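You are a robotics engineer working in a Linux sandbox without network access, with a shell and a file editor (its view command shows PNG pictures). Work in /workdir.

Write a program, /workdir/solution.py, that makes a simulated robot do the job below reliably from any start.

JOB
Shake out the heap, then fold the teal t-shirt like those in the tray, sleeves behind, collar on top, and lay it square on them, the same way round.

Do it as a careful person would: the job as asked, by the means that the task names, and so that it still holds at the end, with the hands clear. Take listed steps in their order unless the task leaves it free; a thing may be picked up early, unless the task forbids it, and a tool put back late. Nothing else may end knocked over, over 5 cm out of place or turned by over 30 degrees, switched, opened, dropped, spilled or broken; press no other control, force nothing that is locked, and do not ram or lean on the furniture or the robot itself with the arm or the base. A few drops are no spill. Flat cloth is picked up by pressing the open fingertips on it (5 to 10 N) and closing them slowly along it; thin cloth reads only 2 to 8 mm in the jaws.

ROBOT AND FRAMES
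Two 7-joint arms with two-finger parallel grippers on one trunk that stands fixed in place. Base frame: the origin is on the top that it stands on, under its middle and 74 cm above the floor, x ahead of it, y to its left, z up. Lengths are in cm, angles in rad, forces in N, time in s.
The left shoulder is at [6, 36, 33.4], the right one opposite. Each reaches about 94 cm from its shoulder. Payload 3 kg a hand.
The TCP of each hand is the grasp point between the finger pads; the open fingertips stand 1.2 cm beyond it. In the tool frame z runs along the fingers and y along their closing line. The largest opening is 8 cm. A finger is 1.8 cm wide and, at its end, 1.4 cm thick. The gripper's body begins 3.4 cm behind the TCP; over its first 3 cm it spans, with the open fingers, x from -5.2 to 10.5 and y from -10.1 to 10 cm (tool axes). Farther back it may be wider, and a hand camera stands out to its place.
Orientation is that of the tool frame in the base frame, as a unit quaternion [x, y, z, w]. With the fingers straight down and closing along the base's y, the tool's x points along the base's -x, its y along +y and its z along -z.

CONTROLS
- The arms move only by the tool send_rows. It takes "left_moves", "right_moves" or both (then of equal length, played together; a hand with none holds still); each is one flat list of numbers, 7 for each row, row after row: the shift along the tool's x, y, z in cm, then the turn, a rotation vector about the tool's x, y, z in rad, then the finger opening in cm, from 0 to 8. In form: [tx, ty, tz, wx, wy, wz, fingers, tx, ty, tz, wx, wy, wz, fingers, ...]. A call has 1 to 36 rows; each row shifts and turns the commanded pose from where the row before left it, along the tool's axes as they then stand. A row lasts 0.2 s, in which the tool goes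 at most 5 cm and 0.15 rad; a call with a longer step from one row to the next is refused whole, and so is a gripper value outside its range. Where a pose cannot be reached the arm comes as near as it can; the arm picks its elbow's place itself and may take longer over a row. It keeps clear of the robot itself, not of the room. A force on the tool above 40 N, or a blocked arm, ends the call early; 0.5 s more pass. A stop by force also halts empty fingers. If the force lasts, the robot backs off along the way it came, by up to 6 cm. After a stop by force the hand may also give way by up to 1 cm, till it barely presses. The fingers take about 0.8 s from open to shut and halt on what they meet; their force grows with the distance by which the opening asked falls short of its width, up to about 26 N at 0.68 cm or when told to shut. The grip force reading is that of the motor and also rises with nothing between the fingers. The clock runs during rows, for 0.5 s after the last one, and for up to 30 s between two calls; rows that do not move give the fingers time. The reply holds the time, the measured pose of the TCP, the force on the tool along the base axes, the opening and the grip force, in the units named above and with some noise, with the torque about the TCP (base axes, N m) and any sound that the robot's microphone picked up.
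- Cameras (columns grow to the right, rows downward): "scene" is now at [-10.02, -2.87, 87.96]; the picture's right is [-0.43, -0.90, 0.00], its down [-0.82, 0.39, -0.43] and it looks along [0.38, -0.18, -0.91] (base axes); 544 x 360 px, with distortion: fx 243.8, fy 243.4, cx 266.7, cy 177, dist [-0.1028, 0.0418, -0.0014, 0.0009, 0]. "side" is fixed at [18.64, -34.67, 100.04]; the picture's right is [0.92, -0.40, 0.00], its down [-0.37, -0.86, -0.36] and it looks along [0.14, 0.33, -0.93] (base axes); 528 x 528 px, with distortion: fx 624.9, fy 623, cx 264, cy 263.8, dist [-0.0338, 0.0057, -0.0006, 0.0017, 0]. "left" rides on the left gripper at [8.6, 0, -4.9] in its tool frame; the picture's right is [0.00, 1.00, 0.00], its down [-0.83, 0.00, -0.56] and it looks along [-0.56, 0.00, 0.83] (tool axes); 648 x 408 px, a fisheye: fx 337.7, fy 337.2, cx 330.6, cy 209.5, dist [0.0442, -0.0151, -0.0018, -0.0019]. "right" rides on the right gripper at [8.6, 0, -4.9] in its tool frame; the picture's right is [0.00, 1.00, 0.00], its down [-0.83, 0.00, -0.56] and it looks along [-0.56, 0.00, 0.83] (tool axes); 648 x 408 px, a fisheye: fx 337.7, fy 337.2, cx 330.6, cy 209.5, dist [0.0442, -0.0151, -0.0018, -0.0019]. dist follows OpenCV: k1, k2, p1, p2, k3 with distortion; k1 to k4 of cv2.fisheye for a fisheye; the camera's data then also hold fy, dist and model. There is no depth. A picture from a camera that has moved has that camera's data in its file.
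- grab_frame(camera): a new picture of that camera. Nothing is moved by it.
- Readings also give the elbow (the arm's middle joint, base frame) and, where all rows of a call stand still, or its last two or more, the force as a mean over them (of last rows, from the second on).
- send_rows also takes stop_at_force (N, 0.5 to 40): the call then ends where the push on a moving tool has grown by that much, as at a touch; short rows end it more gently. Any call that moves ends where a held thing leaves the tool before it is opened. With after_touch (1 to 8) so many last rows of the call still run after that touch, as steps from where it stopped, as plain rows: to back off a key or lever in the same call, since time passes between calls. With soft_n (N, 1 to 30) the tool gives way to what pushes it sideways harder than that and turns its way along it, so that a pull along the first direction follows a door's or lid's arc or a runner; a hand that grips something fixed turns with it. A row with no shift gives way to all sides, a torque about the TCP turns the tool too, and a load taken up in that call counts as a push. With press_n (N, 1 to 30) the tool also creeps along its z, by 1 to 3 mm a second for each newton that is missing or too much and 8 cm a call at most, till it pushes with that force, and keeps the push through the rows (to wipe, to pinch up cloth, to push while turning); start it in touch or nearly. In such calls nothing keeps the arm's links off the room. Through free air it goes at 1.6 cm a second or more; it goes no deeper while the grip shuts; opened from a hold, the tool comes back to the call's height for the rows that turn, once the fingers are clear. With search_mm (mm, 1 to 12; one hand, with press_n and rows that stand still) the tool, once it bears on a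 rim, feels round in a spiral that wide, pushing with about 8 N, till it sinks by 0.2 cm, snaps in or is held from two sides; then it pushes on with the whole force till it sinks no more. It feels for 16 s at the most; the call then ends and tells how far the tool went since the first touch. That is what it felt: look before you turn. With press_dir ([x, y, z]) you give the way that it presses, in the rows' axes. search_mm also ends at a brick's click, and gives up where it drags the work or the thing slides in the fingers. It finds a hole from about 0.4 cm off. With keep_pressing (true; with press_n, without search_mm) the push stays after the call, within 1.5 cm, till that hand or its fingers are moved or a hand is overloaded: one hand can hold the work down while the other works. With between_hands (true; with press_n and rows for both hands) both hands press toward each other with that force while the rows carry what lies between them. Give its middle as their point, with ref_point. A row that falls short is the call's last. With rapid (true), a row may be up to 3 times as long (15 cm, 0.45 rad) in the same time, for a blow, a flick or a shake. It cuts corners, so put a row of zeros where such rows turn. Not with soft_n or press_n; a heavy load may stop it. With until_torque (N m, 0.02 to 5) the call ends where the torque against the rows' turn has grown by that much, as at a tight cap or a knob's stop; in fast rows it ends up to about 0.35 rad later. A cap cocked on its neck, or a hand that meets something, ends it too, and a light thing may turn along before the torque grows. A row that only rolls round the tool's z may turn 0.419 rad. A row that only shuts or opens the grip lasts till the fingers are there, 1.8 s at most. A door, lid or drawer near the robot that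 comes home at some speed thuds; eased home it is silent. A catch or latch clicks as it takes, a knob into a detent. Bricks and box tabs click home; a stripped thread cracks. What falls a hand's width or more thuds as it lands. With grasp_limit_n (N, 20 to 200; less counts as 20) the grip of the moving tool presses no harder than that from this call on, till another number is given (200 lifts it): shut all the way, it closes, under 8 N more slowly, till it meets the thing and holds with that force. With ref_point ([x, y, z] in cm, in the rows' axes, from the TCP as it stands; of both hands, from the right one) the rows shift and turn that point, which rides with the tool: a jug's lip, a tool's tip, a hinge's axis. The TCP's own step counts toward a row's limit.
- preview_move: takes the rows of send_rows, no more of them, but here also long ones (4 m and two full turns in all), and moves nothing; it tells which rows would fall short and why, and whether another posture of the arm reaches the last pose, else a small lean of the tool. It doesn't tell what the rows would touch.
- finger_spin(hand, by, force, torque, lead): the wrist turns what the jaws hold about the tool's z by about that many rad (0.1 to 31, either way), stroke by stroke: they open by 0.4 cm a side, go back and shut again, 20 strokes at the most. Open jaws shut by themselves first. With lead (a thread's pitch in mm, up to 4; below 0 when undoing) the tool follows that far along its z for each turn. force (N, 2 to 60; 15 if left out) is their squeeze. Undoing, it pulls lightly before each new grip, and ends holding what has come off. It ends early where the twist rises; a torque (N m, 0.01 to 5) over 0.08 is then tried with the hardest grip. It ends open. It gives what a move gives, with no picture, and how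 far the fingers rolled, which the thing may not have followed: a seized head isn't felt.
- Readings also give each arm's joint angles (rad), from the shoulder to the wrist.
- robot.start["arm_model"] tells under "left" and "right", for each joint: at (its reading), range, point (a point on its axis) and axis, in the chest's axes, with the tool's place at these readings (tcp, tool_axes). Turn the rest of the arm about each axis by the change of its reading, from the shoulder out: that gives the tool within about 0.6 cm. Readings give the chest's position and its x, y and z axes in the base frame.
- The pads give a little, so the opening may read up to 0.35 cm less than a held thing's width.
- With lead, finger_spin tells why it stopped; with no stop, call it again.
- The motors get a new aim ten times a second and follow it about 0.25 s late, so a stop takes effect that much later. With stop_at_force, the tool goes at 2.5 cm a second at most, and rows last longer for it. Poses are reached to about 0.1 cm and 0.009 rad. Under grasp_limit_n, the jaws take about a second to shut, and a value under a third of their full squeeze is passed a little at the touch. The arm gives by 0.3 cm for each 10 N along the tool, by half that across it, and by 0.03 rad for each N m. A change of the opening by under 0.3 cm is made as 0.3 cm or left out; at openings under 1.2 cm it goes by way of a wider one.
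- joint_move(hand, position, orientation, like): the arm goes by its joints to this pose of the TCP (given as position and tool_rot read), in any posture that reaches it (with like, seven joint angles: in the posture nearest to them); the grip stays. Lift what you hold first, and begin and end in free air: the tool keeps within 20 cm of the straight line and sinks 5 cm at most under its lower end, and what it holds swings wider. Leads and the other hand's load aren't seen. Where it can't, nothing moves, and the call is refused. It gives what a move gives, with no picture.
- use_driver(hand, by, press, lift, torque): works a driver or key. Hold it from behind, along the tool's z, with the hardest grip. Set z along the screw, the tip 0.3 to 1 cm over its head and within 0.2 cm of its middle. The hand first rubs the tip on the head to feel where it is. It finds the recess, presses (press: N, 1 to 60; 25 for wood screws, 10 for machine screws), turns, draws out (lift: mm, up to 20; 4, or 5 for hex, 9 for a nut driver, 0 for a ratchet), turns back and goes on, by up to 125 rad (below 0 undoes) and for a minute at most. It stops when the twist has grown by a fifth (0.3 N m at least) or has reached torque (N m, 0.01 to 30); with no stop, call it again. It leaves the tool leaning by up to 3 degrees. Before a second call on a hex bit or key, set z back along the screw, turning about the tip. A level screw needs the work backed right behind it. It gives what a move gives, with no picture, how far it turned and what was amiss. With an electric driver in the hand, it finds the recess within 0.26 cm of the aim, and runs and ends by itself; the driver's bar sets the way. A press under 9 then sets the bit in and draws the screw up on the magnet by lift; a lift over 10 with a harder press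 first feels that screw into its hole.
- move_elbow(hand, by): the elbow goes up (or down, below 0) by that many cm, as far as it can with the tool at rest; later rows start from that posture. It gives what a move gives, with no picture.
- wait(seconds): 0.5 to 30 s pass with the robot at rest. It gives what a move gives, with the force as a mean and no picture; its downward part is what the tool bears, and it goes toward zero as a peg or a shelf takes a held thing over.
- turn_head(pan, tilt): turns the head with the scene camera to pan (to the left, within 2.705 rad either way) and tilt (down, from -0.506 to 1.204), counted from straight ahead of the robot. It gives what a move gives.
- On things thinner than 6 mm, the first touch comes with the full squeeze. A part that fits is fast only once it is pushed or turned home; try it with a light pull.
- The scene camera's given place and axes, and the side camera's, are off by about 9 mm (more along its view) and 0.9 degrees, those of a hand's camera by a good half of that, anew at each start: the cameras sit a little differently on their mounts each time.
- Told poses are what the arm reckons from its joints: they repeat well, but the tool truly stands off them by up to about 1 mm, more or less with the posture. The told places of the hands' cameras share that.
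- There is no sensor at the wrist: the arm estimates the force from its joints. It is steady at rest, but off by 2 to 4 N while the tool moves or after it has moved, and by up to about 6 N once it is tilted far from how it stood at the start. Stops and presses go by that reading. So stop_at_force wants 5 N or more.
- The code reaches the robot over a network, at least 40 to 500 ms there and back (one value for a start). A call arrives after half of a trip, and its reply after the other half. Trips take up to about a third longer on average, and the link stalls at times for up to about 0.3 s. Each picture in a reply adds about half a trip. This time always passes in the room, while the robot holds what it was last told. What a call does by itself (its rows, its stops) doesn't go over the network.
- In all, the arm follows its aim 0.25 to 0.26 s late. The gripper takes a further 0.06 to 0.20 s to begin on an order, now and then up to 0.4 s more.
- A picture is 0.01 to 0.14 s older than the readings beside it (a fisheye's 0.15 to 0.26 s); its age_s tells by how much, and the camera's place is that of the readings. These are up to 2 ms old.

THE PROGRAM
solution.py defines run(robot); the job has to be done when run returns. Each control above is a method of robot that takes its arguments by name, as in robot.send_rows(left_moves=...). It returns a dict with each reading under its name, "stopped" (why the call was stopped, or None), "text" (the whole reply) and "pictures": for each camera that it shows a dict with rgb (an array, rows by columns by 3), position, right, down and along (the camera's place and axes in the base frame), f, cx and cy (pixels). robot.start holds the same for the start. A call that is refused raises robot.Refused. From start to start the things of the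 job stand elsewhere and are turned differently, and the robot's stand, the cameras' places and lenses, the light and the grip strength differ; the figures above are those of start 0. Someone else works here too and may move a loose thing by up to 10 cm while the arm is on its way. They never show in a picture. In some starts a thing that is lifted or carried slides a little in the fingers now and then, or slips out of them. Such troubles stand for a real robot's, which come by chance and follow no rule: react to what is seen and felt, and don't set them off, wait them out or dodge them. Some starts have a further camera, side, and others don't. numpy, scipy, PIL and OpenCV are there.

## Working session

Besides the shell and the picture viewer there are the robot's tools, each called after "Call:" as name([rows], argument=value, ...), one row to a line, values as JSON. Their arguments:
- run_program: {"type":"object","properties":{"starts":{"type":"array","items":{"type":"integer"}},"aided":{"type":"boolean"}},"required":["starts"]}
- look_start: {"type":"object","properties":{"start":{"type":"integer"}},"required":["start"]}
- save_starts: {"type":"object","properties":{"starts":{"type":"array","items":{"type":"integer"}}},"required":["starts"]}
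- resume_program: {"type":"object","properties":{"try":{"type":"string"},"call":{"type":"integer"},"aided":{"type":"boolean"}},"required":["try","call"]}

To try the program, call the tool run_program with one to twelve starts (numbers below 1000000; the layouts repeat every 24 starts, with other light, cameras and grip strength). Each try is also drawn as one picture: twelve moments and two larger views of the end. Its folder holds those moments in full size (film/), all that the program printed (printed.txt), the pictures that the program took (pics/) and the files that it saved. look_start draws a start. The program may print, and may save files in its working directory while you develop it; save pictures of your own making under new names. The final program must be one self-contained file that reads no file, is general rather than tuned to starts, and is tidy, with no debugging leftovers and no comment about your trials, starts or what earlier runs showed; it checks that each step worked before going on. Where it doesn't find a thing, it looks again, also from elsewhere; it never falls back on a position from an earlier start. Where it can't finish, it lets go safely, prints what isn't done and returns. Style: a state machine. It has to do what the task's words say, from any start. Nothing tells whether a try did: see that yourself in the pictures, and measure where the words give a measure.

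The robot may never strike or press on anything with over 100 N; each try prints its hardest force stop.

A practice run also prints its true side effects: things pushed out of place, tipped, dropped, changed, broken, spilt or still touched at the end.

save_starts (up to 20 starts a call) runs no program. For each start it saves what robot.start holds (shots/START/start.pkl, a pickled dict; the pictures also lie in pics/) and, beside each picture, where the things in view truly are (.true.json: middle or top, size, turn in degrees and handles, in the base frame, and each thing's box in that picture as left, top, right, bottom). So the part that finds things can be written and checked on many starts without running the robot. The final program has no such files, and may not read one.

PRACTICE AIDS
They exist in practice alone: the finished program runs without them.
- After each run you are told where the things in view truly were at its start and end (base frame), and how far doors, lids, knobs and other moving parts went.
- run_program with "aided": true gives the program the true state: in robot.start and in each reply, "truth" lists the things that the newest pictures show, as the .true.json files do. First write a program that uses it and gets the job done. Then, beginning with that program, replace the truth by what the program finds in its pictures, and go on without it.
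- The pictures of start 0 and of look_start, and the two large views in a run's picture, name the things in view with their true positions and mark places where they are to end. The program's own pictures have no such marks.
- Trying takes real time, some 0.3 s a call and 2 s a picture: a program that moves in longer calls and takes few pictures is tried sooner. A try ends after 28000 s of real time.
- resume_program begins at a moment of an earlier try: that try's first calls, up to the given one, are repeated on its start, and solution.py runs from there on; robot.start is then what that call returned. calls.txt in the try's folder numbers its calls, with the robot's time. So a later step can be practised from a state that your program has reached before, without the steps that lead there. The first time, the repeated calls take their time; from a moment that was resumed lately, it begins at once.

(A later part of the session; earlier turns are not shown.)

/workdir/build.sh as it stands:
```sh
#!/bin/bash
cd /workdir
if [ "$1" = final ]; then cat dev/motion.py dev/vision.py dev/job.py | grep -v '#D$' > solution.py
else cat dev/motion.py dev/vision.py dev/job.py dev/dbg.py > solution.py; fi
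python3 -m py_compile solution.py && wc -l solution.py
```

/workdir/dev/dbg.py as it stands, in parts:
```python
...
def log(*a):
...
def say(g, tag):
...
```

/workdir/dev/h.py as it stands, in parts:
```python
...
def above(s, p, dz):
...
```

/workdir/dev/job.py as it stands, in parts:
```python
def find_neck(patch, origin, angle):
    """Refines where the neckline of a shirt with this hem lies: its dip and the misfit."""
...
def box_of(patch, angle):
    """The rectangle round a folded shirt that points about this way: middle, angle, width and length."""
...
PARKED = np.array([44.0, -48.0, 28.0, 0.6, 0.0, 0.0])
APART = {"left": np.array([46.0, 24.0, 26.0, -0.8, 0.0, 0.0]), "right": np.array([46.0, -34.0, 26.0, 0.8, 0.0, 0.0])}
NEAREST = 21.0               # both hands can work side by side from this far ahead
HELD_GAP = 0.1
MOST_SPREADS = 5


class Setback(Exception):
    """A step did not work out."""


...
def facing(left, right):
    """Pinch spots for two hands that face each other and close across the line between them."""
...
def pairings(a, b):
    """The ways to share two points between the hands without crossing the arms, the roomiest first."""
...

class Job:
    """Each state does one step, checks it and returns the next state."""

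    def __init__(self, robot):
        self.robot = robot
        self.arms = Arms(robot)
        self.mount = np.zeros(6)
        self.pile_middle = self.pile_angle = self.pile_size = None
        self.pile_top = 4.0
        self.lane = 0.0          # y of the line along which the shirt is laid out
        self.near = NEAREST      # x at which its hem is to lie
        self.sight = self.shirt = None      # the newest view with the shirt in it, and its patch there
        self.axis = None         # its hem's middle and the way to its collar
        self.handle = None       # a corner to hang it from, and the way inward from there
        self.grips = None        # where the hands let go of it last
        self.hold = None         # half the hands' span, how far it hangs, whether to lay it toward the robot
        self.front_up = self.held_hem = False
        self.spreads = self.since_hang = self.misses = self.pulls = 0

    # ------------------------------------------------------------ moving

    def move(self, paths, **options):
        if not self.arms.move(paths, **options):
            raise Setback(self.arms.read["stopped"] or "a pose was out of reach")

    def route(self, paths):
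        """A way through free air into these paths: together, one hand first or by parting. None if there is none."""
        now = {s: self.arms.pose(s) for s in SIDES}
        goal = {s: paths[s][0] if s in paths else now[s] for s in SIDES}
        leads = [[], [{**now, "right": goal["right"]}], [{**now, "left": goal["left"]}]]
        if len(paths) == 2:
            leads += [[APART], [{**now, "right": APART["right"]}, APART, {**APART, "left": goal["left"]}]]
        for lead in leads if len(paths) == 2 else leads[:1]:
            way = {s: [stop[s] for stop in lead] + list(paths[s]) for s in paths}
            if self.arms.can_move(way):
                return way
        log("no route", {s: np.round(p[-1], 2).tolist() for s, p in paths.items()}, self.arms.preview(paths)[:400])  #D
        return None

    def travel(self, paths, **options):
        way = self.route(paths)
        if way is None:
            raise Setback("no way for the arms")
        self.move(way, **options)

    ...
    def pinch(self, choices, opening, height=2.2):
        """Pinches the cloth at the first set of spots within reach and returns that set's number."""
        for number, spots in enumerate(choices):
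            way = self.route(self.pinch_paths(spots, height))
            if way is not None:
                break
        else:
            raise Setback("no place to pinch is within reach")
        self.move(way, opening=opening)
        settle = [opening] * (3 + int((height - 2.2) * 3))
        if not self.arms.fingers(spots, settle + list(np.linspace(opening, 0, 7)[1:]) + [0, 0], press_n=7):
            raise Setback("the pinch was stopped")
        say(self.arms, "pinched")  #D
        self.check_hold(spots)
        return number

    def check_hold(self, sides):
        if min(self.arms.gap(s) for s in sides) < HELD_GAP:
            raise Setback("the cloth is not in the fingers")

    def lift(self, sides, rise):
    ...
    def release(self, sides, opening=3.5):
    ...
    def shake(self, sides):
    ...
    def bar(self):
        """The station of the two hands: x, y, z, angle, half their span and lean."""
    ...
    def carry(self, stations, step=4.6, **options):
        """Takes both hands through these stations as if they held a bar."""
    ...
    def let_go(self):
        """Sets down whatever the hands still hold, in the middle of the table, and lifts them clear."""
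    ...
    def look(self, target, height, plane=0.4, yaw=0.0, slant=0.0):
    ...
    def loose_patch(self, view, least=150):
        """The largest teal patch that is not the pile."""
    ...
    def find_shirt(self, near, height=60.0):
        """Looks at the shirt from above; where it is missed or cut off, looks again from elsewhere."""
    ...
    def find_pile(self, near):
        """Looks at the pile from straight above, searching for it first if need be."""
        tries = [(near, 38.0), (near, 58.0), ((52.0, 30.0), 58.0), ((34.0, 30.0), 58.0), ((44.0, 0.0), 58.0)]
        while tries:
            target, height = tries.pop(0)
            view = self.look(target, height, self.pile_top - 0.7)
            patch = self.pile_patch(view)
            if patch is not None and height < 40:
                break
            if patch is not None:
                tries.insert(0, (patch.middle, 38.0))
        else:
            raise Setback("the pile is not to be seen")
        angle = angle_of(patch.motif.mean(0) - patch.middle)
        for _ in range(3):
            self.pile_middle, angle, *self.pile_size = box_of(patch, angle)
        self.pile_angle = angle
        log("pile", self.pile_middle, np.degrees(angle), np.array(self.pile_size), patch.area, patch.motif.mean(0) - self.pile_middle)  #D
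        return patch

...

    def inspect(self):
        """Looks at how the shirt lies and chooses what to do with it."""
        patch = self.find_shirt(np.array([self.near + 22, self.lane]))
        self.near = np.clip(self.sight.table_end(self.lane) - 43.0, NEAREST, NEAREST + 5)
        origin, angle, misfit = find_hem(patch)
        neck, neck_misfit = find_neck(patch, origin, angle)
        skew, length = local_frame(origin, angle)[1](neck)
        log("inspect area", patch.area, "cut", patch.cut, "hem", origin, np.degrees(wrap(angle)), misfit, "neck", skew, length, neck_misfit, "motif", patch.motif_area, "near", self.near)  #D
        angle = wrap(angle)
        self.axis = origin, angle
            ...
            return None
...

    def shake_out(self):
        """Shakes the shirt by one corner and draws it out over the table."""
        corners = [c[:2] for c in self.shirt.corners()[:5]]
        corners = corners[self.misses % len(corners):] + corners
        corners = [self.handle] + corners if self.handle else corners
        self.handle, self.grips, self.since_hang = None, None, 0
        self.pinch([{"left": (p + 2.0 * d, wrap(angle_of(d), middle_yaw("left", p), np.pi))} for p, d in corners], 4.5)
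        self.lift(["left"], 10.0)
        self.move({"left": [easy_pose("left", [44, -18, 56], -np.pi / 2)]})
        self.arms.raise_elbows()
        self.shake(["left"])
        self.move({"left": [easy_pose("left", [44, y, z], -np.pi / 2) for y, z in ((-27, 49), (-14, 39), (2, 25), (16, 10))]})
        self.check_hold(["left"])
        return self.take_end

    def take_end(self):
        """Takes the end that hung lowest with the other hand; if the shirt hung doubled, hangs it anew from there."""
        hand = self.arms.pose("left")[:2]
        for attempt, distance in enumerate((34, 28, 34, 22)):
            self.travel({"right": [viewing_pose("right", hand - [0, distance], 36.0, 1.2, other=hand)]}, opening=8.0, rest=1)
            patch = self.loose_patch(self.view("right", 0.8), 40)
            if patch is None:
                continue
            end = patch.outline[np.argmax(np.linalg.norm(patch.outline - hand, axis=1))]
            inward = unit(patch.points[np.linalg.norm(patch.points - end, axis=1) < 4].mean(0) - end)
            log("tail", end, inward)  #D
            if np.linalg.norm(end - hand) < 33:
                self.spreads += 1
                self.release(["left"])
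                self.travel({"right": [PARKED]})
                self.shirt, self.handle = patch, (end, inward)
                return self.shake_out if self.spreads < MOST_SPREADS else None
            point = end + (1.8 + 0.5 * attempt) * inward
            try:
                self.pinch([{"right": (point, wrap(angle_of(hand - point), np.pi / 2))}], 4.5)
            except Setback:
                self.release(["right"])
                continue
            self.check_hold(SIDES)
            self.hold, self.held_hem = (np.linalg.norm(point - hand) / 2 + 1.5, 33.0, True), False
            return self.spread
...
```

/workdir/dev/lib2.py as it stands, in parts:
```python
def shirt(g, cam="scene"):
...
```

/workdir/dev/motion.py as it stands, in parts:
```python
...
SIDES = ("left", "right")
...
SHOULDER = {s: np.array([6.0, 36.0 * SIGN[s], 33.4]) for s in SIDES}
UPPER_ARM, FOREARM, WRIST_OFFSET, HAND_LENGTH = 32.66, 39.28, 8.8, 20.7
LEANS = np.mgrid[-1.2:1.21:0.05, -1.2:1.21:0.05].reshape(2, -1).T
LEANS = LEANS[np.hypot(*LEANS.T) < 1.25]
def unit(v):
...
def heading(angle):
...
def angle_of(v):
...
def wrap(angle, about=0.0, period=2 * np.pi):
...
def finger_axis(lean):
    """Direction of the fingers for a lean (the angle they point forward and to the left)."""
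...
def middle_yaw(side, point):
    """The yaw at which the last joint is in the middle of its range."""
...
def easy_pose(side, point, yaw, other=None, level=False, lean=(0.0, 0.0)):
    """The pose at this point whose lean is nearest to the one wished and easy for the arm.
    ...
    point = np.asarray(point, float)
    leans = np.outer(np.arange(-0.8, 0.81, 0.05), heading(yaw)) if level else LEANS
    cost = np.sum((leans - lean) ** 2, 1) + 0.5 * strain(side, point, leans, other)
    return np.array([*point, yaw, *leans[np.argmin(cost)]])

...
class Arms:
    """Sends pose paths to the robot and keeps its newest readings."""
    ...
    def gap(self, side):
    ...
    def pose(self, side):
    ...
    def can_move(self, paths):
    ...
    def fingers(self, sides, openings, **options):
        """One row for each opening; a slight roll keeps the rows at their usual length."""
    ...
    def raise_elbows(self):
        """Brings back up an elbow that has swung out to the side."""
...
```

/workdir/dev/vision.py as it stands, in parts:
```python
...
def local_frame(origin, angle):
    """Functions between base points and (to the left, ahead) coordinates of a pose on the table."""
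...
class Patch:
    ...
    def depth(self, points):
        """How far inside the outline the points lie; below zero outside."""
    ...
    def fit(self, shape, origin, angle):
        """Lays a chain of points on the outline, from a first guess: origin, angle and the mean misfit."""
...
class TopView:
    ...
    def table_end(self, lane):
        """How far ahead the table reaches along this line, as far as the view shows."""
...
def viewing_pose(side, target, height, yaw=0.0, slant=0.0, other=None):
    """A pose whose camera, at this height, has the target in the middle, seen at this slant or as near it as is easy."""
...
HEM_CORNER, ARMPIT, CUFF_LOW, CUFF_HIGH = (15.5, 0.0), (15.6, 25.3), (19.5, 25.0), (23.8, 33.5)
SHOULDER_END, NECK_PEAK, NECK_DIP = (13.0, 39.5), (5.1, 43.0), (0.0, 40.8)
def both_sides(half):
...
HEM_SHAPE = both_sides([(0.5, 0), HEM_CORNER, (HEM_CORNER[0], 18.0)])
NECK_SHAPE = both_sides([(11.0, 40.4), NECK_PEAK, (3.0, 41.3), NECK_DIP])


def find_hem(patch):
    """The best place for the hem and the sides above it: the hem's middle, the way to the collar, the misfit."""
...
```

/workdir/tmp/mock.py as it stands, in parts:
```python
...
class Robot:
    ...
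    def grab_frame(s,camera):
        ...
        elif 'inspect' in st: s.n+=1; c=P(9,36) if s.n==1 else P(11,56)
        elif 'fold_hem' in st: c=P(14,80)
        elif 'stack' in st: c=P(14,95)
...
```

View /workdir/tmp/o.png

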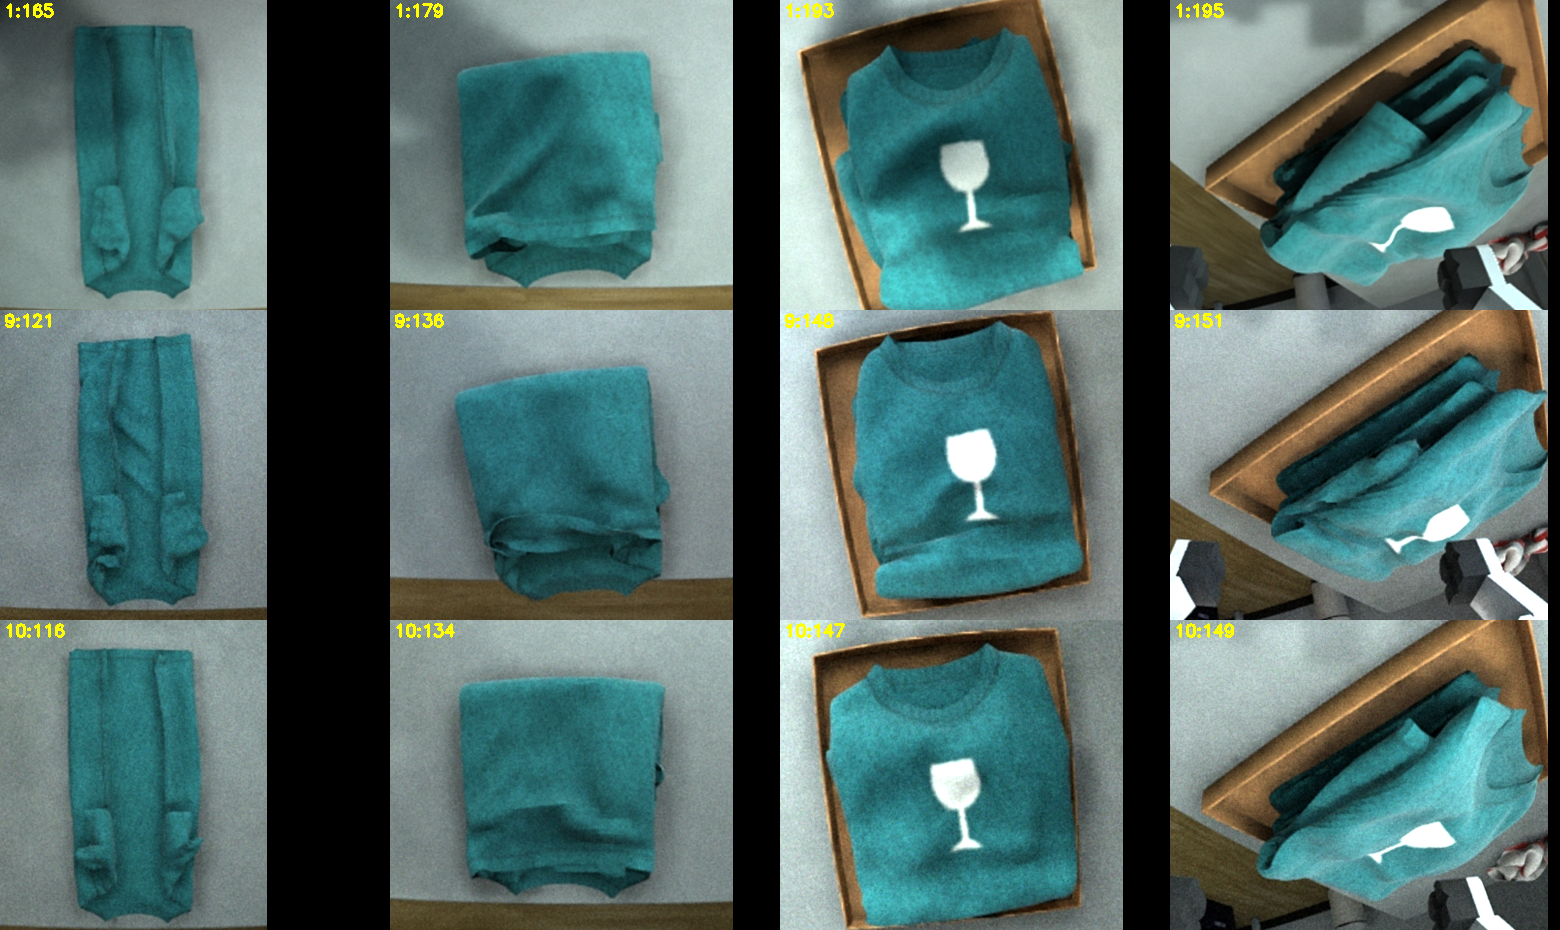

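```bash
cd /workdir && python3 - <<'EOF'
import re
s=open('dev/job.py').read()

# ---- constants and exceptions
s=s.replace('''HELD_GAP = 0.1
MOST_SPREADS = 5


class Setback(Exception):
    """A step did not work out."""
''','''HELD_GAP = 0.1               # the jaws read at least this with cloth in them
MOST_HANGS = 6
TIME_LIMIT = 1500.0
TIME_LIMIT = 330.0  #D


class Setback(Exception):
    """A step did not work out."""


class Miss(Setback):
    """A step did not get started: the shirt lies as it did."""


def clearance(poses):
    """How near the two arms come to each other, as seen from above."""
    left, right = (np.vstack([np.linspace(SHOULDER[s], poses[s][:3] - HAND_LENGTH * finger_axis(poses[s][4:]), 16),
                              poses[s][:3]])[:, :2] for s in SIDES)
    return np.linalg.norm(left[:, None] - right, axis=-1).min()


def tightness(stops):
    """By how much the arms pass nearer to each other between these stops than is safe or than they stand at the ends."""
    gaps = [clearance({s: a[s] + share * (b[s] - a[s]) for s in SIDES})
            for a, b in zip(stops, stops[1:]) for share in np.linspace(0, 1, 9)]
    return max(round(min(26.0, gaps[0], gaps[-1]) - min(gaps) - 1.0), 0)
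''')

a=s.index('class Job:'); b=s.index('    # ------------------------------------------------------------ moving')
s=s[:a]+'''class Job:
    """Each state does one step, checks it and returns the next state."""

    def __init__(self, robot):
        self.robot = robot
        self.arms = Arms(robot)
        self.mount = np.zeros(6)
        self.pile_middle = self.pile_angle = self.pile_size = self.pile_print = None
        self.pile_top = 4.0
        self.lane = 0.0                     # y of the line along which the shirt is laid out
        self.edge = NEAREST + 43.0          # x at which the table ends
        self.sight = self.shirt = None      # the newest view with the shirt in it, and its patch there
        self.axis = None                    # its hem's middle and the way to its collar
        self.handle = None                  # a corner to hang it from, and the way inward from there
        self.grips = None                   # where the hands let go of it last
        self.front_up = False
        self.hangs = self.lays = self.pulls = self.misses = 0
        self.done = False

    @property
    def near(self):
        """The x at which the hem is to lie."""
        return np.clip(self.edge - 43.0, NEAREST, NEAREST + 4.0)

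'''+s[b:]

s=s.replace('''        for lead in leads if len(paths) == 2 else leads[:1]:
''','''        for lead in sorted(leads, key=lambda stops: tightness([now, *stops, goal])) if len(paths) == 2 else leads[:1]:
''')
s=s.replace('''            if self.arms.can_move(way):
                return way''','''            if self.arms.can_move(way):
                if len(paths) == 2 and (lead or tightness([now, *lead, goal])): log("route", len(lead), [tightness([now, *l, goal]) for l in leads])  #D
                return way''')
s=s.replace('''            raise Setback("no way for the arms")''','''            raise Miss("there is no way for the arms")''')
s=s.replace('''            raise Setback("no place to pinch is within reach")''','''            raise Miss("no place to pinch is within reach")''')
s=s.replace('''            raise Setback("the pinch was stopped")
        say(self.arms, "pinched")  #D
        self.check_hold(spots)
        return number
''','''            raise Miss("the pinch was stopped")
        say(self.arms, "pinched")  #D
        if min(self.arms.gap(s) for s in spots) < HELD_GAP:
            raise Miss("the pinch caught no cloth")
''')
s=s.replace('''        """Pinches the cloth at the first set of spots within reach and returns that set's number."""
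        for number, spots in enumerate(choices):''','''        """Pinches the cloth at the first set of spots within reach."""
        for spots in choices:''')
s=s.replace('raise Setback("the cloth is not in the fingers")','raise Setback("the cloth has left the fingers")')
s=s.replace('''        self.pile_angle = angle
        log("pile"''','''        self.pile_angle, self.pile_print = angle, patch.motif.mean(0)
        log("pile"''')

a=s.index('    def inspect(self):')
s=s[:a]+'''    def shake_out(self):
        """Shakes the shirt by one corner and draws it out over the table."""
        corners = [c[:2] for c in self.shirt.corners()[:5]]
        corners = corners[self.misses % len(corners):] + corners
        corners = [self.handle] + corners if self.handle else corners
        self.handle = self.grips = None
        self.pinch([{"left": (p + 2.0 * d, wrap(angle_of(d), middle_yaw("left", p), np.pi))} for p, d in corners], 4.5)
        self.hangs, self.lays = self.hangs + 1, 0
        self.lift(["left"], 10.0)
        self.move({"left": [easy_pose("left", [44, -18, 56], -np.pi / 2)]})
        self.arms.raise_elbows()
        self.shake(["left"])
        self.move({"left": [easy_pose("left", [44, y, z], -np.pi / 2) for y, z in ((-27, 49), (-14, 39), (2, 25), (16, 10))]})
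        self.check_hold(["left"])
        return self.take_end

    def take_end(self):
        """Takes the end that hung lowest with the other hand; if the shirt hung doubled, hangs it anew from there."""
        hand = self.arms.pose("left")[:2]
        for attempt, distance in enumerate((34, 28, 34, 22)):
            self.travel({"right": [viewing_pose("right", hand - [0, distance], 36.0, 1.2, other=hand)]}, opening=8.0, rest=1)
            patch = self.loose_patch(self.view("right", 0.8), 40)
            if patch is None:
                continue
            end = patch.outline[np.argmax(np.linalg.norm(patch.outline - hand, axis=1))]
            inward = unit(patch.points[np.linalg.norm(patch.points - end, axis=1) < 4].mean(0) - end)
            log("tail", end, inward)  #D
            if np.linalg.norm(end - hand) < 33:
                self.release(["left"])
                self.travel({"right": [PARKED]})
                self.shirt, self.handle = patch, (end, inward)
                return self.shake_out
            point = end + (1.8 + 0.5 * attempt) * inward
            try:
                self.pinch([{"right": (point, wrap(angle_of(hand - point), np.pi / 2))}], 4.5)
            except Miss:
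                self.release(["right"])
                continue
            self.check_hold(SIDES)
            return self.open_out
        raise Setback("the shirt's end could not be taken")

    def lay(self, slack, widest, track):
        """Lifts the shirt by the two held corners, shakes it and lays it down along a track of (x, z)."""
        self.lays, self.pulls = self.lays + 1, 0
        x, y, z, angle, half, _ = self.bar()
        taut = min(half + slack, widest)
        lane = self.lane - max(taut - 22.5, 0)
        self.carry([(np.clip(x, 32, 52), y, z + 9, angle, half, 0), (50, lane, 43, 0, taut, 0)], rest=1)
        self.check_hold(SIDES)
        self.arms.raise_elbows()
        self.shake(SIDES)
        say(self.arms, "up")  #D
        stations = [(x, lane, z, 0, taut, 0) for x, z in track]
        self.carry(stations[:1], rest=3)
        self.carry(stations[1:], rest=1)
        say(self.arms, "laid")  #D
        self.check_hold(SIDES)
        self.grips = [self.arms.pose(s)[:2] for s in SIDES]
        self.release(SIDES)
        self.arms.raise_elbows()
        self.misses = 0

    def open_out(self):
        """Lays the shirt, held at two far corners, toward the robot, so that its other corners show."""
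        self.lay(1.5, 26.0, [(self.near + 41.7, 37.0), (self.near + 7.7, 3.0)])
        return self.inspect

    def inspect(self):
        """Looks at how the shirt lies and chooses what to do with it."""
        patch = self.find_shirt(np.array([self.near + 22, self.lane]))
        self.edge = self.sight.table_end(self.lane)
        origin, angle, misfit = find_hem(patch)
        neck, neck_misfit = find_neck(patch, origin, angle)
        skew, length = local_frame(origin, angle)[1](neck)
        log("inspect area", patch.area, "cut", patch.cut, "hem", origin, np.degrees(wrap(angle)), misfit, "neck", skew, length, neck_misfit, "motif", patch.motif_area, "edge", self.edge)  #D
        self.axis, self.front_up = (origin, wrap(angle)), patch.motif_area > 4
        if misfit < 0.75 and not self.front_up and abs(wrap(angle)) < 0.25:
            shoulders = local_frame(origin, angle_of(neck - origin))[0]([(10, 38.5), (-10, 38.5)])
            flat = (misfit < 0.6 and neck_misfit < 1.0 and abs(skew) < 3 and -0.6 < length - NECK_DIP[1] < 2.2
                    and patch.depth(shoulders).min() > 0 and min(self.sleeve_tip(s)[0] for s in (1, -1)) > 21.0)
            if flat and -2 < origin[0] - self.near < 4:
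                self.axis = origin, angle_of(neck - origin)
                return self.fold_left
            if origin[0] > self.near + 2 and self.pulls < 2 and self.misses < 3:
                return self.draw_flat
        if self.lays > 4 or self.misses > 2 or (misfit > 0.75 and self.grips is None):
            return self.shake_out
        return self.take_corners if misfit > 0.75 else self.take_sleeves

    def take_corners(self):
        """Takes the corner that hung lowest and the held one that is the sleeves' span from it."""
        across = heading(angle_of(self.grips[0] - self.grips[1]) + np.pi / 2)
        corners = [(p + (1.7 + 0.5 * self.misses) * d, sharp) for p, d, sharp in self.shirt.corners()]
        held = [min(corners, key=lambda c: np.linalg.norm(c[0] - grip) - 3 * c[1])[0] for grip in self.grips]
        corners.sort(key=lambda c: -abs((c[0] - held[0]) @ across) - 4 * c[1])
        pairs = [(min(held, key=lambda h: abs(np.linalg.norm(h - p) - 45)), p) for p, _ in corners]
        self.pinch([spots for a, b in pairs if np.linalg.norm(a - b) > 22 for spots in pairings(a, b)][:4], 4.0)
        return self.lay_out

    def take_sleeves(self):
        """Takes the shirt's left sleeve with the left hand and its right one with the other; else hangs it anew."""
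        origin, angle = self.axis
        to_base = local_frame(origin, angle)[0]
        side = -1 if self.front_up or abs(angle) > 2.0 else 1
        inset = (1.0 + 0.3 * self.misses) * np.array([1.6, 0.7])
        left, right = (to_base((self.sleeve_tip(s) - inset) * [s, 1]) for s in (side, -side))
        if left[1] - right[1] < 5:
            inward = unit(right - left)
            self.handle = left - 2.0 * inward, inward
            return self.shake_out
        self.pinch([facing(left, right)], 4.0)
        return self.lay_out

    def lay_out(self):
        """Lays the shirt, held by its sleeves, away from the robot: hem first and back up."""
        end = np.clip(self.edge - 2.5, 59.0, 65.0)
        self.lay(0.8, 23.4, [(end - 31.0, 37.0), (end - 9.0, 15.0), (end - 3.5, 9.0), (end, 3.0)])
        return self.inspect

    def hem_corner(self, side):
        """Where to pinch a corner of the hem: side 1 is to the left of the way to the collar, -1 to the right."""
        to_base = local_frame(*self.axis)[0]
        inward = unit(to_base([-side, 1]) - to_base([0, 0]))
        outside = to_base([side * HEM_CORNER[0], 0]) - 2 * inward
        corner = self.shirt.outline[np.argmin(np.linalg.norm(self.shirt.outline - outside, axis=1))]
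        return corner + (1.5 + 0.5 * self.misses) * inward

    def sleeve_tip(self, side):
        """The outermost point of a sleeve: how far it lies to its side and up from the hem."""
        uv = local_frame(*self.axis)[1](self.shirt.outline) * [side, 1]
        return uv[np.argmax(uv @ [1, 0.45])]

    def draw_flat(self):
        """Draws the hem along the table to its place, which takes the slack out of the shirt."""
        self.pinch([facing(self.hem_corner(1), self.hem_corner(-1))], 3.0)
        self.pulls += 1
        x, y, _, angle, half, _ = self.bar()
        self.carry([(x - 1, y, 2.8, angle, half, 0), (self.near + 1.3, self.shirt.middle[1], 2.8, 0, half, 0)], 2.0, rest=1)
        self.check_hold(SIDES)
        self.release(SIDES, 3.0)
        self.misses = 0
        return self.inspect

    def fold_side(self, side):
        """Folds one side with its sleeve onto the back."""
        origin, angle = self.axis
        to_base = local_frame(origin, angle)[0]
        crease = self.pile_size[0] / 2 + 0.6
        far, near = SIDES[::side]
        inset = 0.4 * self.misses
        grips = {far: self.sleeve_tip(side) - [1.5 + inset, 1.0], near: np.array([14.4 - inset, 1.6 + inset])}
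        log("side", side, grips[far])  #D
        self.pinch([{s: (to_base(grips[s] * [side, 1]), angle) for s in SIDES}], 3.5)
        paths = {}
        for hand in SIDES:
            (u, v), short = grips[hand], 1.7 if hand == far else 1.2
            flap = u - crease
            paths[hand] = [np.array([*to_base([side * (crease + a * flap + b * short), v]), z + c * flap, angle, 0, 0])
                           for a, b, z, c in ((0.6, 0, 1.5, 0.6), (-0.1, 0.2, 1.5, 0.75), (-0.7, 0.7, 2, 0.4), (-1, 1, 2.8, 0))]
        self.move(paths, step=2.5, rest=1)
        self.check_hold(SIDES)
        self.release(SIDES, 3.0)
        self.misses = 0

    def fold_left(self):
        self.fold_side(1)
        return self.fold_right

    def fold_right(self):
        """Makes sure that the left side lies folded, and folds the right one."""
        origin, angle = self.axis
        patch = self.find_shirt(origin + 22 * heading(angle), 56.0)
        origin, angle, misfit = patch.fit(HALF_FOLDED_SHAPE, origin, angle)
        reach = local_frame(origin, angle)[1](patch.outline)[:, 0].max()
        log("half", origin - self.axis[0], np.degrees(angle - self.axis[1]), misfit, reach)  #D
        if misfit > 0.9 or reach > self.pile_size[0] / 2 + 3.5:
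            raise Setback("the left side is not folded in")
        self.axis = origin, angle
        self.fold_side(-1)
        return self.fold_hem

    def measure(self, near, height):
        """Looks at the partly folded shirt: finds its near end, and tells its width, length and what sticks out."""
        patch = self.find_shirt(near, height)
        middle, angle, width, length = box_of(patch, self.axis[1])
        to_base, to_local = local_frame(middle, angle)
        u, v = to_local(patch.outline).T
        start = np.median(v[(np.abs(u) < 7.5) & (v < 0)])
        self.axis = to_base([0, start]), angle
        log("measure", *self.axis, "width", width, "length", v.max() - start, "out", np.abs(u).max() - width / 2)  #D
        return width, v.max() - start, np.abs(u).max() - width / 2

    def fold_hem(self):
        """Makes sure that both sides lie folded, and folds the hem up to the shoulders."""
        width, length, sticking_out = self.measure(self.axis[0] + 22 * heading(self.axis[1]), 56.0)
        if abs(width - self.pile_size[0] - 1.5) > 2.3 or abs(length - NECK_PEAK[1]) > 3 or sticking_out > 2.0:
            raise Setback("the sides are not folded neatly")
        origin, angle = self.axis
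        to_base = local_frame(origin, angle)[0]
        half, inset = width / 2 - 2.0, 1.5 + 0.4 * self.misses
        self.pinch([facing(to_base([half, inset]), to_base([-half, inset]))], 4.5, 2.6)
        end = min(2 * (length - self.pile_size[1]) - 5.0, length - 3.7)
        arc = [(0.15, 8, 0), (0.35, 13, 0), (0.57, 13.5, -0.1), (0.8, 9, -0.25), (1.0, 4.2, -0.3)]
        self.carry([(*to_base([0, a * end]), z, angle, half, lean) for a, z, lean in arc], 3.0, rest=1)
        say(self.arms, "landed")  #D
        self.check_hold(SIDES)
        self.release(SIDES, 3.5)
        self.axis, self.misses = (to_base([0, length / 2]), angle), 0
        return self.stack

    def stack(self):
        """Lifts the packet by its fold and lays it on the pile, turned over so that the collar is on top."""
        self.find_pile(self.pile_middle)
        width, length, sticking_out = self.measure(self.axis[0] + 11 * heading(self.axis[1]), 38.0)
        if abs(width - self.pile_size[0] - 2.0) > 2.5 or abs(length - self.pile_size[1] - 2.0) > 3 or sticking_out > 2.0:
            raise Setback("the hem is not folded up neatly")
        origin, angle = self.axis
        to_base = local_frame(origin, angle)[0]
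        half = width / 2 - 2.0
        self.pinch([facing(to_base([half, 2.0]), to_base([-half, 2.0]))], 5.0, 3.0)
        self.carry([(*to_base([0, v]), z, angle, half, 0) for v, z in ((3, 8), (9, 18), (14, 25), (14, 31))], 3.5)
        self.check_hold(SIDES)
        to_base = local_frame(self.pile_middle, self.pile_angle)[0]
        def over_pile(v, z, lean):
            return (*to_base([0, v]), self.pile_top + 0.9 + z, self.pile_angle, half, lean)
        self.carry([over_pile(-14.5, 25.5, -0.3)], 3.5, rest=2)
        self.check_hold(SIDES)
        self.carry([over_pile(*p) for p in ((-13.5, 21.5, -0.3), (-9, 17.5, -0.3), (-2.2, 10.5, -0.2), (3.5, 5, -0.1), (8.6, 3.2, 0))], 2.5, rest=1)
        say(self.arms, "stacked")  #D
        self.arms.fingers(SIDES, [3.5] * 3)
        self.carry([over_pile(9.9, 4.4, 0), over_pile(9.9, 10, 0)], 2.0)
        return self.check

    def check(self):
        view = self.look(self.pile_middle, 42.0, self.pile_top + 2.0)
        patch = min(view.patches, key=lambda p: np.linalg.norm(p.middle - self.pile_middle))
        to_local = local_frame(self.pile_middle, self.pile_angle)[1]
        uv = to_local(patch.outline)
        log("check", uv.min(0), uv.max(0), patch.area, patch.motif_area, to_local(patch.motif.mean(0)) if patch.motif_area else 0, to_local(self.pile_print), np.array(self.pile_size))  #D
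        pb = local_frame(self.pile_middle, self.pile_angle)[0]  #D
        self.move({"left": [np.array([*pb([-18, 0]), 16, self.pile_angle + 0.9, *(heading(self.pile_angle + 1.57) * 0.3)])]}, rest=1); self.robot.grab_frame(camera="left")  #D
        self.travel({"left": [APART["left"] + [0, -20, 5, 0, 0, 0]]})
        self.done = True
        return None

    def recover(self, state, trouble):
        """Frees the hands after a step that failed and chooses where to go on."""
        self.misses += 1
        self.let_go()
        self.arms.raise_elbows()
        if self.shirt is None:
            return self.survey
        if isinstance(trouble, Miss) and self.misses < 4 and state in (self.fold_right, self.fold_hem, self.stack):
            return state
        if not isinstance(trouble, Miss):
            self.grips = None
        return self.inspect


def run(robot):
    job = Job(robot)
    state = job.survey
    while state is not None and job.hangs <= MOST_HANGS and job.arms.read["clock"] < TIME_LIMIT:
        say(job.arms, "STATE " + state.__name__)  #D
        try:
            state = state()
        except (Setback, robot.Refused) as trouble:
            log("SETBACK", trouble)  #D
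            state = job.recover(state, trouble)
'''
open('dev/job.py','w').write(s)

v=open('dev/vision.py').read()
v=v.replace('''NECK_SHAPE = both_sides([(11.0, 40.4), NECK_PEAK, (3.0, 41.3), NECK_DIP])
''','''NECK_SHAPE = both_sides([(11.0, 40.4), NECK_PEAK, (3.0, 41.3), NECK_DIP])
HALF_FOLDED_SHAPE = np.vstack([HEM_SHAPE[HEM_SHAPE[:, 0] < 3], NECK_SHAPE[NECK_SHAPE[:, 0] < 6]])
''')
open('dev/vision.py','w').write(v)

m=open('dev/motion.py').read()
m=m.replace('''    leans = np.outer(np.arange(-0.8, 0.81, 0.05), heading(yaw)) if level else LEANS
''','''    leans = np.outer(np.arange(-0.8, 0.81, 0.05), heading(yaw)) if level else LEANS
    leans = leans[np.abs(leans @ heading(yaw + np.pi / 2)) < (point[2] + 2.2) / 12]     # the body stays off the table
''')
open('dev/motion.py','w').write(m)
EOF
./build.sh && sed -i "s/elif 'fold_hem' in st/elif 'fold_right' in st: c=P(11,56)\n        elif 'fold_hem' in st/" tmp/mock.py && python3 tmp/mock.py | cut -c1-200 | head -70
```

```text
911 solution.py
[STATE survey] t=0.0 real=0 L [53.95, -3.55, 26.84, -0.0, 0.0, 0.0] gap=8.01 F=[0.0, 0.0, 0.0] R [41.12, -47.72, 35.71, 0.0, 0.0, 0.0] gap=8.01 F=[0.0, 0.0, 0.0]
elbow left -10.19 [19.23, 25.81, 61.51]
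pile [42.71, 38.5] -12.54 [17.2, 21.26] 353.4 [2.95, -0.69]
elbow left -15.95 [19.23, 25.81, 61.51]
elbow left -10.82 [19.23, 25.81, 61.51]
elbow left -8.72 [19.23, 25.81, 61.51]
calibrate [-0.0, 0.0, -0.0] [-0.0, -0.0, 0.0] [45.55, 37.83, 3.98] [-0.0, 0.0, -0.0, 0.0, -0.0, 0.0, -0.0, 0.0, -0.0, 0.0]
lane -4.27
[STATE shake_out] t=23.9 real=1 L [39.73, -14.27, 46.93, 0.0, -0.43, -0.0] gap=8.0 F=[0.0, 0.0, 0.0] R [44.0, -48.0, 28.0, 0.6, 0.0, 0.0] gap=8.0 F=[0.0, 0.0, 0.0]
[pinched] t=31.3 real=1 L [20.05, -7.8, 2.2, -1.76, -0.0, -0.0] gap=0.4 F=[0.0, 0.0, 0.0] R [44.0, -48.0, 28.0, 0.6, 0.0, 0.0] gap=8.0 F=[0.0, 0.0, 0.0]
[STATE take_end] t=42.1 real=1 L [44.0, 16.0, 10.0, -1.57, 0.0, -0.0] gap=0.4 F=[0.0, 0.0, 0.0] R [44.0, -48.0, 28.0, 0.6, 0.0, 0.0] gap=8.0 F=[0.0, 0.0, 0.0]
tail [22.82, -20.91] [0.46, 0.89]
[pinched] t=49.6 real=1 L [44.0, 16.0, 10.0, -1.57, 0.0, -0.0] gap=0.4 F=[0.0, 0.0, 0.0] R [23.65, -19.31, 2.2, 1.05, -0.12, -0.22] gap=0.4 F=[0.0, 0.0, 0.0]
[STATE open_out] t=49.6 real=1 L [44.0, 16.0, 10.0, -1.57, 0.0, -0.0] gap=0.4 F=[0.0, 0.0, 0.0] R [23.65, -19.31, 2.2, 1.05, -0.12, -0.22] gap=0.4 F=[0.0, 0.0, 0.0]
[up] t=56.4 real=1 L [50.0, 17.6, 43.0, -1.57, 0.0, -0.0] gap=0.4 F=[0.0, 0.0, 0.0] R [50.0, -26.15, 43.0, 1.57, 0.0, -0.0] gap=0.4 F=[0.0, 0.0, 0.0]
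[laid] t=61.6 real=1 L [28.7, 17.6, 3.0, -1.57, 0.0, 0.0] gap=0.4 F=[0.0, 0.0, 0.0] R [28.7, -26.15, 3.0, 1.57, -0.25, 0.0] gap=0.4 F=[0.0, 0.0, 0.0]
[STATE inspect] t=64.4 real=1 L [31.03, 15.72, 13.0, -1.57, 0.0, 0.0] gap=3.5 F=[0.0, 0.0, 0.0] R [30.53, -25.36, 13.0, 1.57, -0.25, 0.0] gap=3.5 F=[0.0, 0.0, 0.0]
inspect area 964.96 cut True hem [27.16, -7.7] 4.51 0.34 neck 14.68 8.4 1.26 motif 0.0 edge 57.6
[STATE draw_flat] t=68.3 real=1 L [46.65, -4.27, 52.17, 0.0, -0.39, 0.0] gap=8.0 F=[0.0, 0.0, 0.0] R [44.0, -48.0, 28.0, 0.6, -0.0, 0.0] gap=8.0 F=[0.0, 0.0, 0.0]
[pinched] t=75.3 real=1 L [27.84, 6.23, 2.2, -1.49, -0.0, -0.0] gap=0.4 F=[0.0, 0.0, 0.0] R [30.03, -21.49, 2.2, 1.65, 0.01, -0.1] gap=0.4 F=[0.0, 0.0, 0.0]
[STATE inspect] t=80.0 real=1 L [22.3, 7.69, 12.8, -1.57, -0.0, -0.0] gap=3.0 F=[0.0, 0.0, 0.0] R [23.73, -18.72, 12.8, 1.57, -0.4, -0.05] gap=3.0 F=[0.0, 0.0, 0.0]
inspect area 1385.04 cut False hem [22.26, -5.43] -1.6 0.16 neck -0.01 40.78 0.4 motif 0.0 edge 62.8
[STATE take_sleeves] t=83.9 real=1 L [46.65, -4.27, 52.17, 0.0, -0.39, -0.0] gap=8.0 F=[0.0, 0.0, 0.0] R [44.0, -48.0, 28.0, 0.6, -0.0, -0.0] gap=8.0 F=[0.0, 0.0, 0.0]
[pinched] t=91.1 real=1 L [55.72, 15.69, 2.2, -1.58, -0.0, -0.0] gap=0.4 F=[0.0, 0.0, 0.0] R [55.27, -23.06, 2.2, 1.56, -0.0, 0.0] gap=0.4 F=[0.0, 0.0, 0.0]
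[STATE lay_out] t=91.1 real=1 L [55.72, 15.69, 2.2, -1.58, -0.0, -0.0] gap=0.4 F=[0.0, 0.0, 0.0] R [55.27, -23.06, 2.2, 1.56, -0.0, 0.0] gap=0.4 F=[0.0, 0.0, 0.0]
[up] t=96.7 real=1 L [50.0, 15.9, 43.0, -1.57, -0.0, -0.0] gap=0.4 F=[0.0, 0.0, 0.0] R [50.0, -24.45, 43.0, 1.57, -0.0, 0.0] gap=0.4 F=[0.0, 0.0, 0.0]
[laid] t=102.7 real=1 L [60.3, 15.9, 3.0, -1.57, 0.0, 0.0] gap=0.4 F=[0.0, 0.0, 0.0] R [60.3, -24.45, 3.0, 1.57, -0.0, 0.0] gap=0.4 F=[0.0, 0.0, 0.0]
[STATE inspect] t=105.5 real=1 L [60.3, 15.9, 13.0, -1.57, 0.0, 0.0] gap=3.5 F=[0.0, 0.0, 0.0] R [60.3, -24.45, 13.0, 1.57, -0.0, 0.0] gap=3.5 F=[0.0, 0.0, 0.0]
inspect area 1385.04 cut False hem [22.26, -5.43] -1.6 0.16 neck -0.01 40.78 0.4 motif 0.0 edge 62.8
[STATE take_sleeves] t=109.4 real=1 L [46.65, -4.27, 52.17, 0.0, -0.39, 0.0] gap=8.0 F=[0.0, 0.0, 0.0] R [44.0, -48.0, 28.0, 0.6, -0.0, 0.0] gap=8.0 F=[0.0, 0.0, 0.0]
[pinched] t=116.6 real=1 L [55.72, 15.69, 2.2, -1.58, -0.0, -0.0] gap=0.4 F=[0.0, 0.0, 0.0] R [55.27, -23.06, 2.2, 1.56, -0.0, 0.0] gap=0.4 F=[0.0, 0.0, 0.0]
[STATE lay_out] t=116.6 real=1 L [55.72, 15.69, 2.2, -1.58, -0.0, -0.0] gap=0.4 F=[0.0, 0.0, 0.0] R [55.27, -23.06, 2.2, 1.56, -0.0, 0.0] gap=0.4 F=[0.0, 0.0, 0.0]
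[up] t=122.2 real=1 L [50.0, 15.9, 43.0, -1.57, -0.0, -0.0] gap=0.4 F=[0.0, 0.0, 0.0] R [50.0, -24.45, 43.0, 1.57, 0.0, 0.0] gap=0.4 F=[0.0, 0.0, 0.0]
[laid] t=128.2 real=1 L [60.3, 15.9, 3.0, -1.57, -0.0, 0.0] gap=0.4 F=[0.0, 0.0, 0.0] R [60.3, -24.45, 3.0, 1.57, -0.0, 0.0] gap=0.4 F=[0.0, 0.0, 0.0]
[STATE inspect] t=131.0 real=1 L [60.3, 15.9, 13.0, -1.57, -0.0, 0.0] gap=3.5 F=[0.0, 0.0, 0.0] R [60.3, -24.45, 13.0, 1.57, -0.0, 0.0] gap=3.5 F=[0.0, 0.0, 0.0]
inspect area 1385.04 cut False hem [22.26, -5.43] -1.6 0.16 neck -0.01 40.78 0.4 motif 0.0 edge 62.8
[STATE take_sleeves] t=134.9 real=1 L [46.65, -4.27, 52.17, 0.0, -0.4, 0.0] gap=8.0 F=[0.0, 0.0, 0.0] R [44.0, -48.0, 28.0, 0.6, -0.0, 0.0] gap=8.0 F=[0.0, 0.0, 0.0]
[pinched] t=142.1 real=1 L [55.72, 15.69, 2.2, -1.58, -0.0, -0.0] gap=0.4 F=[0.0, 0.0, 0.0] R [55.27, -23.06, 2.2, 1.56, -0.0, 0.0] gap=0.4 F=[0.0, 0.0, 0.0]
[STATE lay_out] t=142.1 real=1 L [55.72, 15.69, 2.2, -1.58, -0.0, -0.0] gap=0.4 F=[0.0, 0.0, 0.0] R [55.27, -23.06, 2.2, 1.56, -0.0, 0.0] gap=0.4 F=[0.0, 0.0, 0.0]
[up] t=147.7 real=1 L [50.0, 15.9, 43.0, -1.57, -0.0, -0.0] gap=0.4 F=[0.0, 0.0, 0.0] R [50.0, -24.45, 43.0, 1.57, 0.0, 0.0] gap=0.4 F=[0.0, 0.0, 0.0]
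[laid] t=153.7 real=1 L [60.3, 15.9, 3.0, -1.57, 0.0, -0.0] gap=0.4 F=[0.0, 0.0, 0.0] R [60.3, -24.45, 3.0, 1.57, 0.0, 0.0] gap=0.4 F=[0.0, 0.0, 0.0]
[STATE inspect] t=156.5 real=1 L [60.3, 15.9, 13.0, -1.57, 0.0, -0.0] gap=3.5 F=[0.0, 0.0, 0.0] R [60.3, -24.45, 13.0, 1.57, 0.0, 0.0] gap=3.5 F=[0.0, 0.0, 0.0]
inspect area 1385.04 cut False hem [22.26, -5.43] -1.6 0.16 neck -0.01 40.78 0.4 motif 0.0 edge 62.8
[STATE take_sleeves] t=160.4 real=1 L [46.65, -4.27, 52.17, -0.0, -0.39, 0.0] gap=8.0 F=[0.0, 0.0, 0.0] R [44.0, -48.0, 28.0, 0.6, 0.0, 0.0] gap=8.0 F=[0.0, 0.0, 0.0]
[pinched] t=167.6 real=1 L [55.72, 15.69, 2.2, -1.58, 0.0, -0.0] gap=0.4 F=[0.0, 0.0, 0.0] R [55.27, -23.06, 2.2, 1.56, 0.0, 0.0] gap=0.4 F=[0.0, 0.0, 0.0]
[STATE lay_out] t=167.6 real=1 L [55.72, 15.69, 2.2, -1.58, 0.0, -0.0] gap=0.4 F=[0.0, 0.0, 0.0] R [55.27, -23.06, 2.2, 1.56, 0.0, 0.0] gap=0.4 F=[0.0, 0.0, 0.0]
[up] t=173.2 real=1 L [50.0, 15.9, 43.0, -1.57, 0.0, -0.0] gap=0.4 F=[0.0, 0.0, 0.0] R [50.0, -24.45, 43.0, 1.57, 0.0, 0.0] gap=0.4 F=[0.0, 0.0, 0.0]
[laid] t=179.2 real=1 L [60.3, 15.9, 3.0, -1.57, 0.0, 0.0] gap=0.4 F=[0.0, 0.0, 0.0] R [60.3, -24.45, 3.0, 1.57, 0.0, 0.0] gap=0.4 F=[0.0, 0.0, 0.0]
[STATE inspect] t=182.0 real=1 L [60.3, 15.9, 13.0, -1.57, 0.0, 0.0] gap=3.5 F=[0.0, 0.0, 0.0] R [60.3, -24.45, 13.0, 1.57, 0.0, 0.0] gap=3.5 F=[0.0, 0.0, 0.0]
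inspect area 1385.04 cut False hem [22.26, -5.43] -1.6 0.16 neck -0.01 40.78 0.4 motif 0.0 edge 62.8
[STATE shake_out] t=185.9 real=1 L [46.65, -4.27, 52.17, 0.0, -0.39, 0.0] gap=8.0 F=[0.0, 0.0, 0.0] R [44.0, -48.0, 28.0, 0.6, 0.0, 0.0] gap=8.0 F=[0.0, 0.0, 0.0]
[pinched] t=193.9 real=1 L [23.75, -19.48, 2.2, -2.19, -0.0, -0.0] gap=0.4 F=[0.0, 0.0, 0.0] R [44.0, -48.0, 28.0, 0.6, 0.0, 0.0] gap=8.0 F=[0.0, 0.0, 0.0]
[STATE take_end] t=204.7 real=1 L [44.0, 16.0, 10.0, -1.57, 0.0, -0.0] gap=0.4 F=[0.0, 0.0, 0.0] R [44.0, -48.0, 28.0, 0.6, 0.0, 0.0] gap=8.0 F=[0.0, 0.0, 0.0]
tail [22.82, -20.91] [0.46, 0.89]
[pinched] t=212.2 real=1 L [44.0, 16.0, 10.0, -1.57, 0.0, -0.0] gap=0.4 F=[0.0, 0.0, 0.0] R [23.65, -19.31, 2.2, 1.05, -0.12, -0.22] gap=0.4 F=[0.0, 0.0, 0.0]
[STATE open_out] t=212.2 real=1 L [44.0, 16.0, 10.0, -1.57, 0.0, -0.0] gap=0.4 F=[0.0, 0.0, 0.0] R [23.65, -19.31, 2.2, 1.05, -0.12, -0.22] gap=0.4 F=[0.0, 0.0, 0.0]
[up] t=219.0 real=1 L [50.0, 17.6, 43.0, -1.57, 0.0, 0.0] gap=0.4 F=[0.0, 0.0, 0.0] R [50.0, -26.15, 43.0, 1.57, 0.0, -0.0] gap=0.4 F=[0.0, 0.0, 0.0]
[laid] t=224.2 real=2 L [28.7, 17.6, 3.0, -1.57, 0.0, 0.0] gap=0.4 F=[0.0, 0.0, 0.0] R [28.7, -26.15, 3.0, 1.57, -0.25, -0.0] gap=0.4 F=[0.0, 0.0, 0.0]
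[STATE inspect] t=227.0 real=2 L [31.03, 15.72, 13.0, -1.57, 0.0, 0.0] gap=3.5 F=[0.0, 0.0, 0.0] R [30.53, -25.36, 13.0, 1.57, -0.25, -0.0] gap=3.5 F=[0.0, 0.0, 0.0]
inspect area 1385.04 cut False hem [22.26, -5.43] -1.6 0.16 neck -0.01 40.78 0.4 motif 0.0 edge 62.8
[STATE take_sleeves] t=230.9 real=2 L [46.65, -4.27, 52.17, -0.0, -0.39, 0.0] gap=8.0 F=[0.0, 0.0, 0.0] R [44.0, -48.0, 28.0, 0.6, -0.0, -0.0] gap=8.0 F=[0.0, 0.0, 0.0]
[pinched] t=238.1 real=2 L [55.72, 15.69, 2.2, -1.58, 0.0, -0.0] gap=0.4 F=[0.0, 0.0, 0.0] R [55.27, -23.06, 2.2, 1.56, -0.0, 0.0] gap=0.4 F=[0.0, 0.0, 0.0]
[STATE lay_out] t=238.1 real=2 L [55.72, 15.69, 2.2, -1.58, 0.0, -0.0] gap=0.4 F=[0.0, 0.0, 0.0] R [55.27, -23.06, 2.2, 1.56, -0.0, 0.0] gap=0.4 F=[0.0, 0.0, 0.0]
[up] t=243.7 real=2 L [50.0, 15.9, 43.0, -1.57, 0.0, -0.0] gap=0.4 F=[0.0, 0.0, 0.0] R [50.0, -24.45, 43.0, 1.57, -0.0, 0.0] gap=0.4 F=[0.0, 0.0, 0.0]
[laid] t=249.7 real=2 L [60.3, 15.9, 3.0, -1.57, 0.0, 0.0] gap=0.4 F=[0.0, 0.0, 0.0] R [60.3, -24.45, 3.0, 1.57, -0.0, -0.0] gap=0.4 F=[0.0, 0.0, 0.0]
[STATE inspect] t=252.5 real=2 L [60.3, 15.9, 13.0, -1.57, 0.0, 0.0] gap=3.5 F=[0.0, 0.0, 0.0] R [60.3, -24.45, 13.0, 1.57, -0.0, -0.0] gap=3.5 F=[0.0, 0.0, 0.0]
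inspect area 1385.04 cut False hem [22.26, -5.43] -1.6 0.16 neck -0.01 40.78 0.4 motif 0.0 edge 62.8
[STATE take_sleeves] t=256.4 real=2 L [46.65, -4.27, 52.17, 0.0, -0.39, 0.0] gap=8.0 F=[0.0, 0.0, 0.0] R [44.0, -48.0, 28.0, 0.6, -0.0, -0.0] gap=8.0 F=[0.0, 0.0, 0.0]
[pinched] t=263.6 real=2 L [55.72, 15.69, 2.2, -1.58, -0.0, -0.0] gap=0.4 F=[0.0, 0.0, 0.0] R [55.27, -23.06, 2.2, 1.56, -0.0, 0.0] gap=0.4 F=[0.0, 0.0, 0.0]
[STATE lay_out] t=263.6 real=2 L [55.72, 15.69, 2.2, -1.58, -0.0, -0.0] gap=0.4 F=[0.0, 0.0, 0.0] R [55.27, -23.06, 2.2, 1.56, -0.0, 0.0] gap=0.4 F=[0.0, 0.0, 0.0]
```

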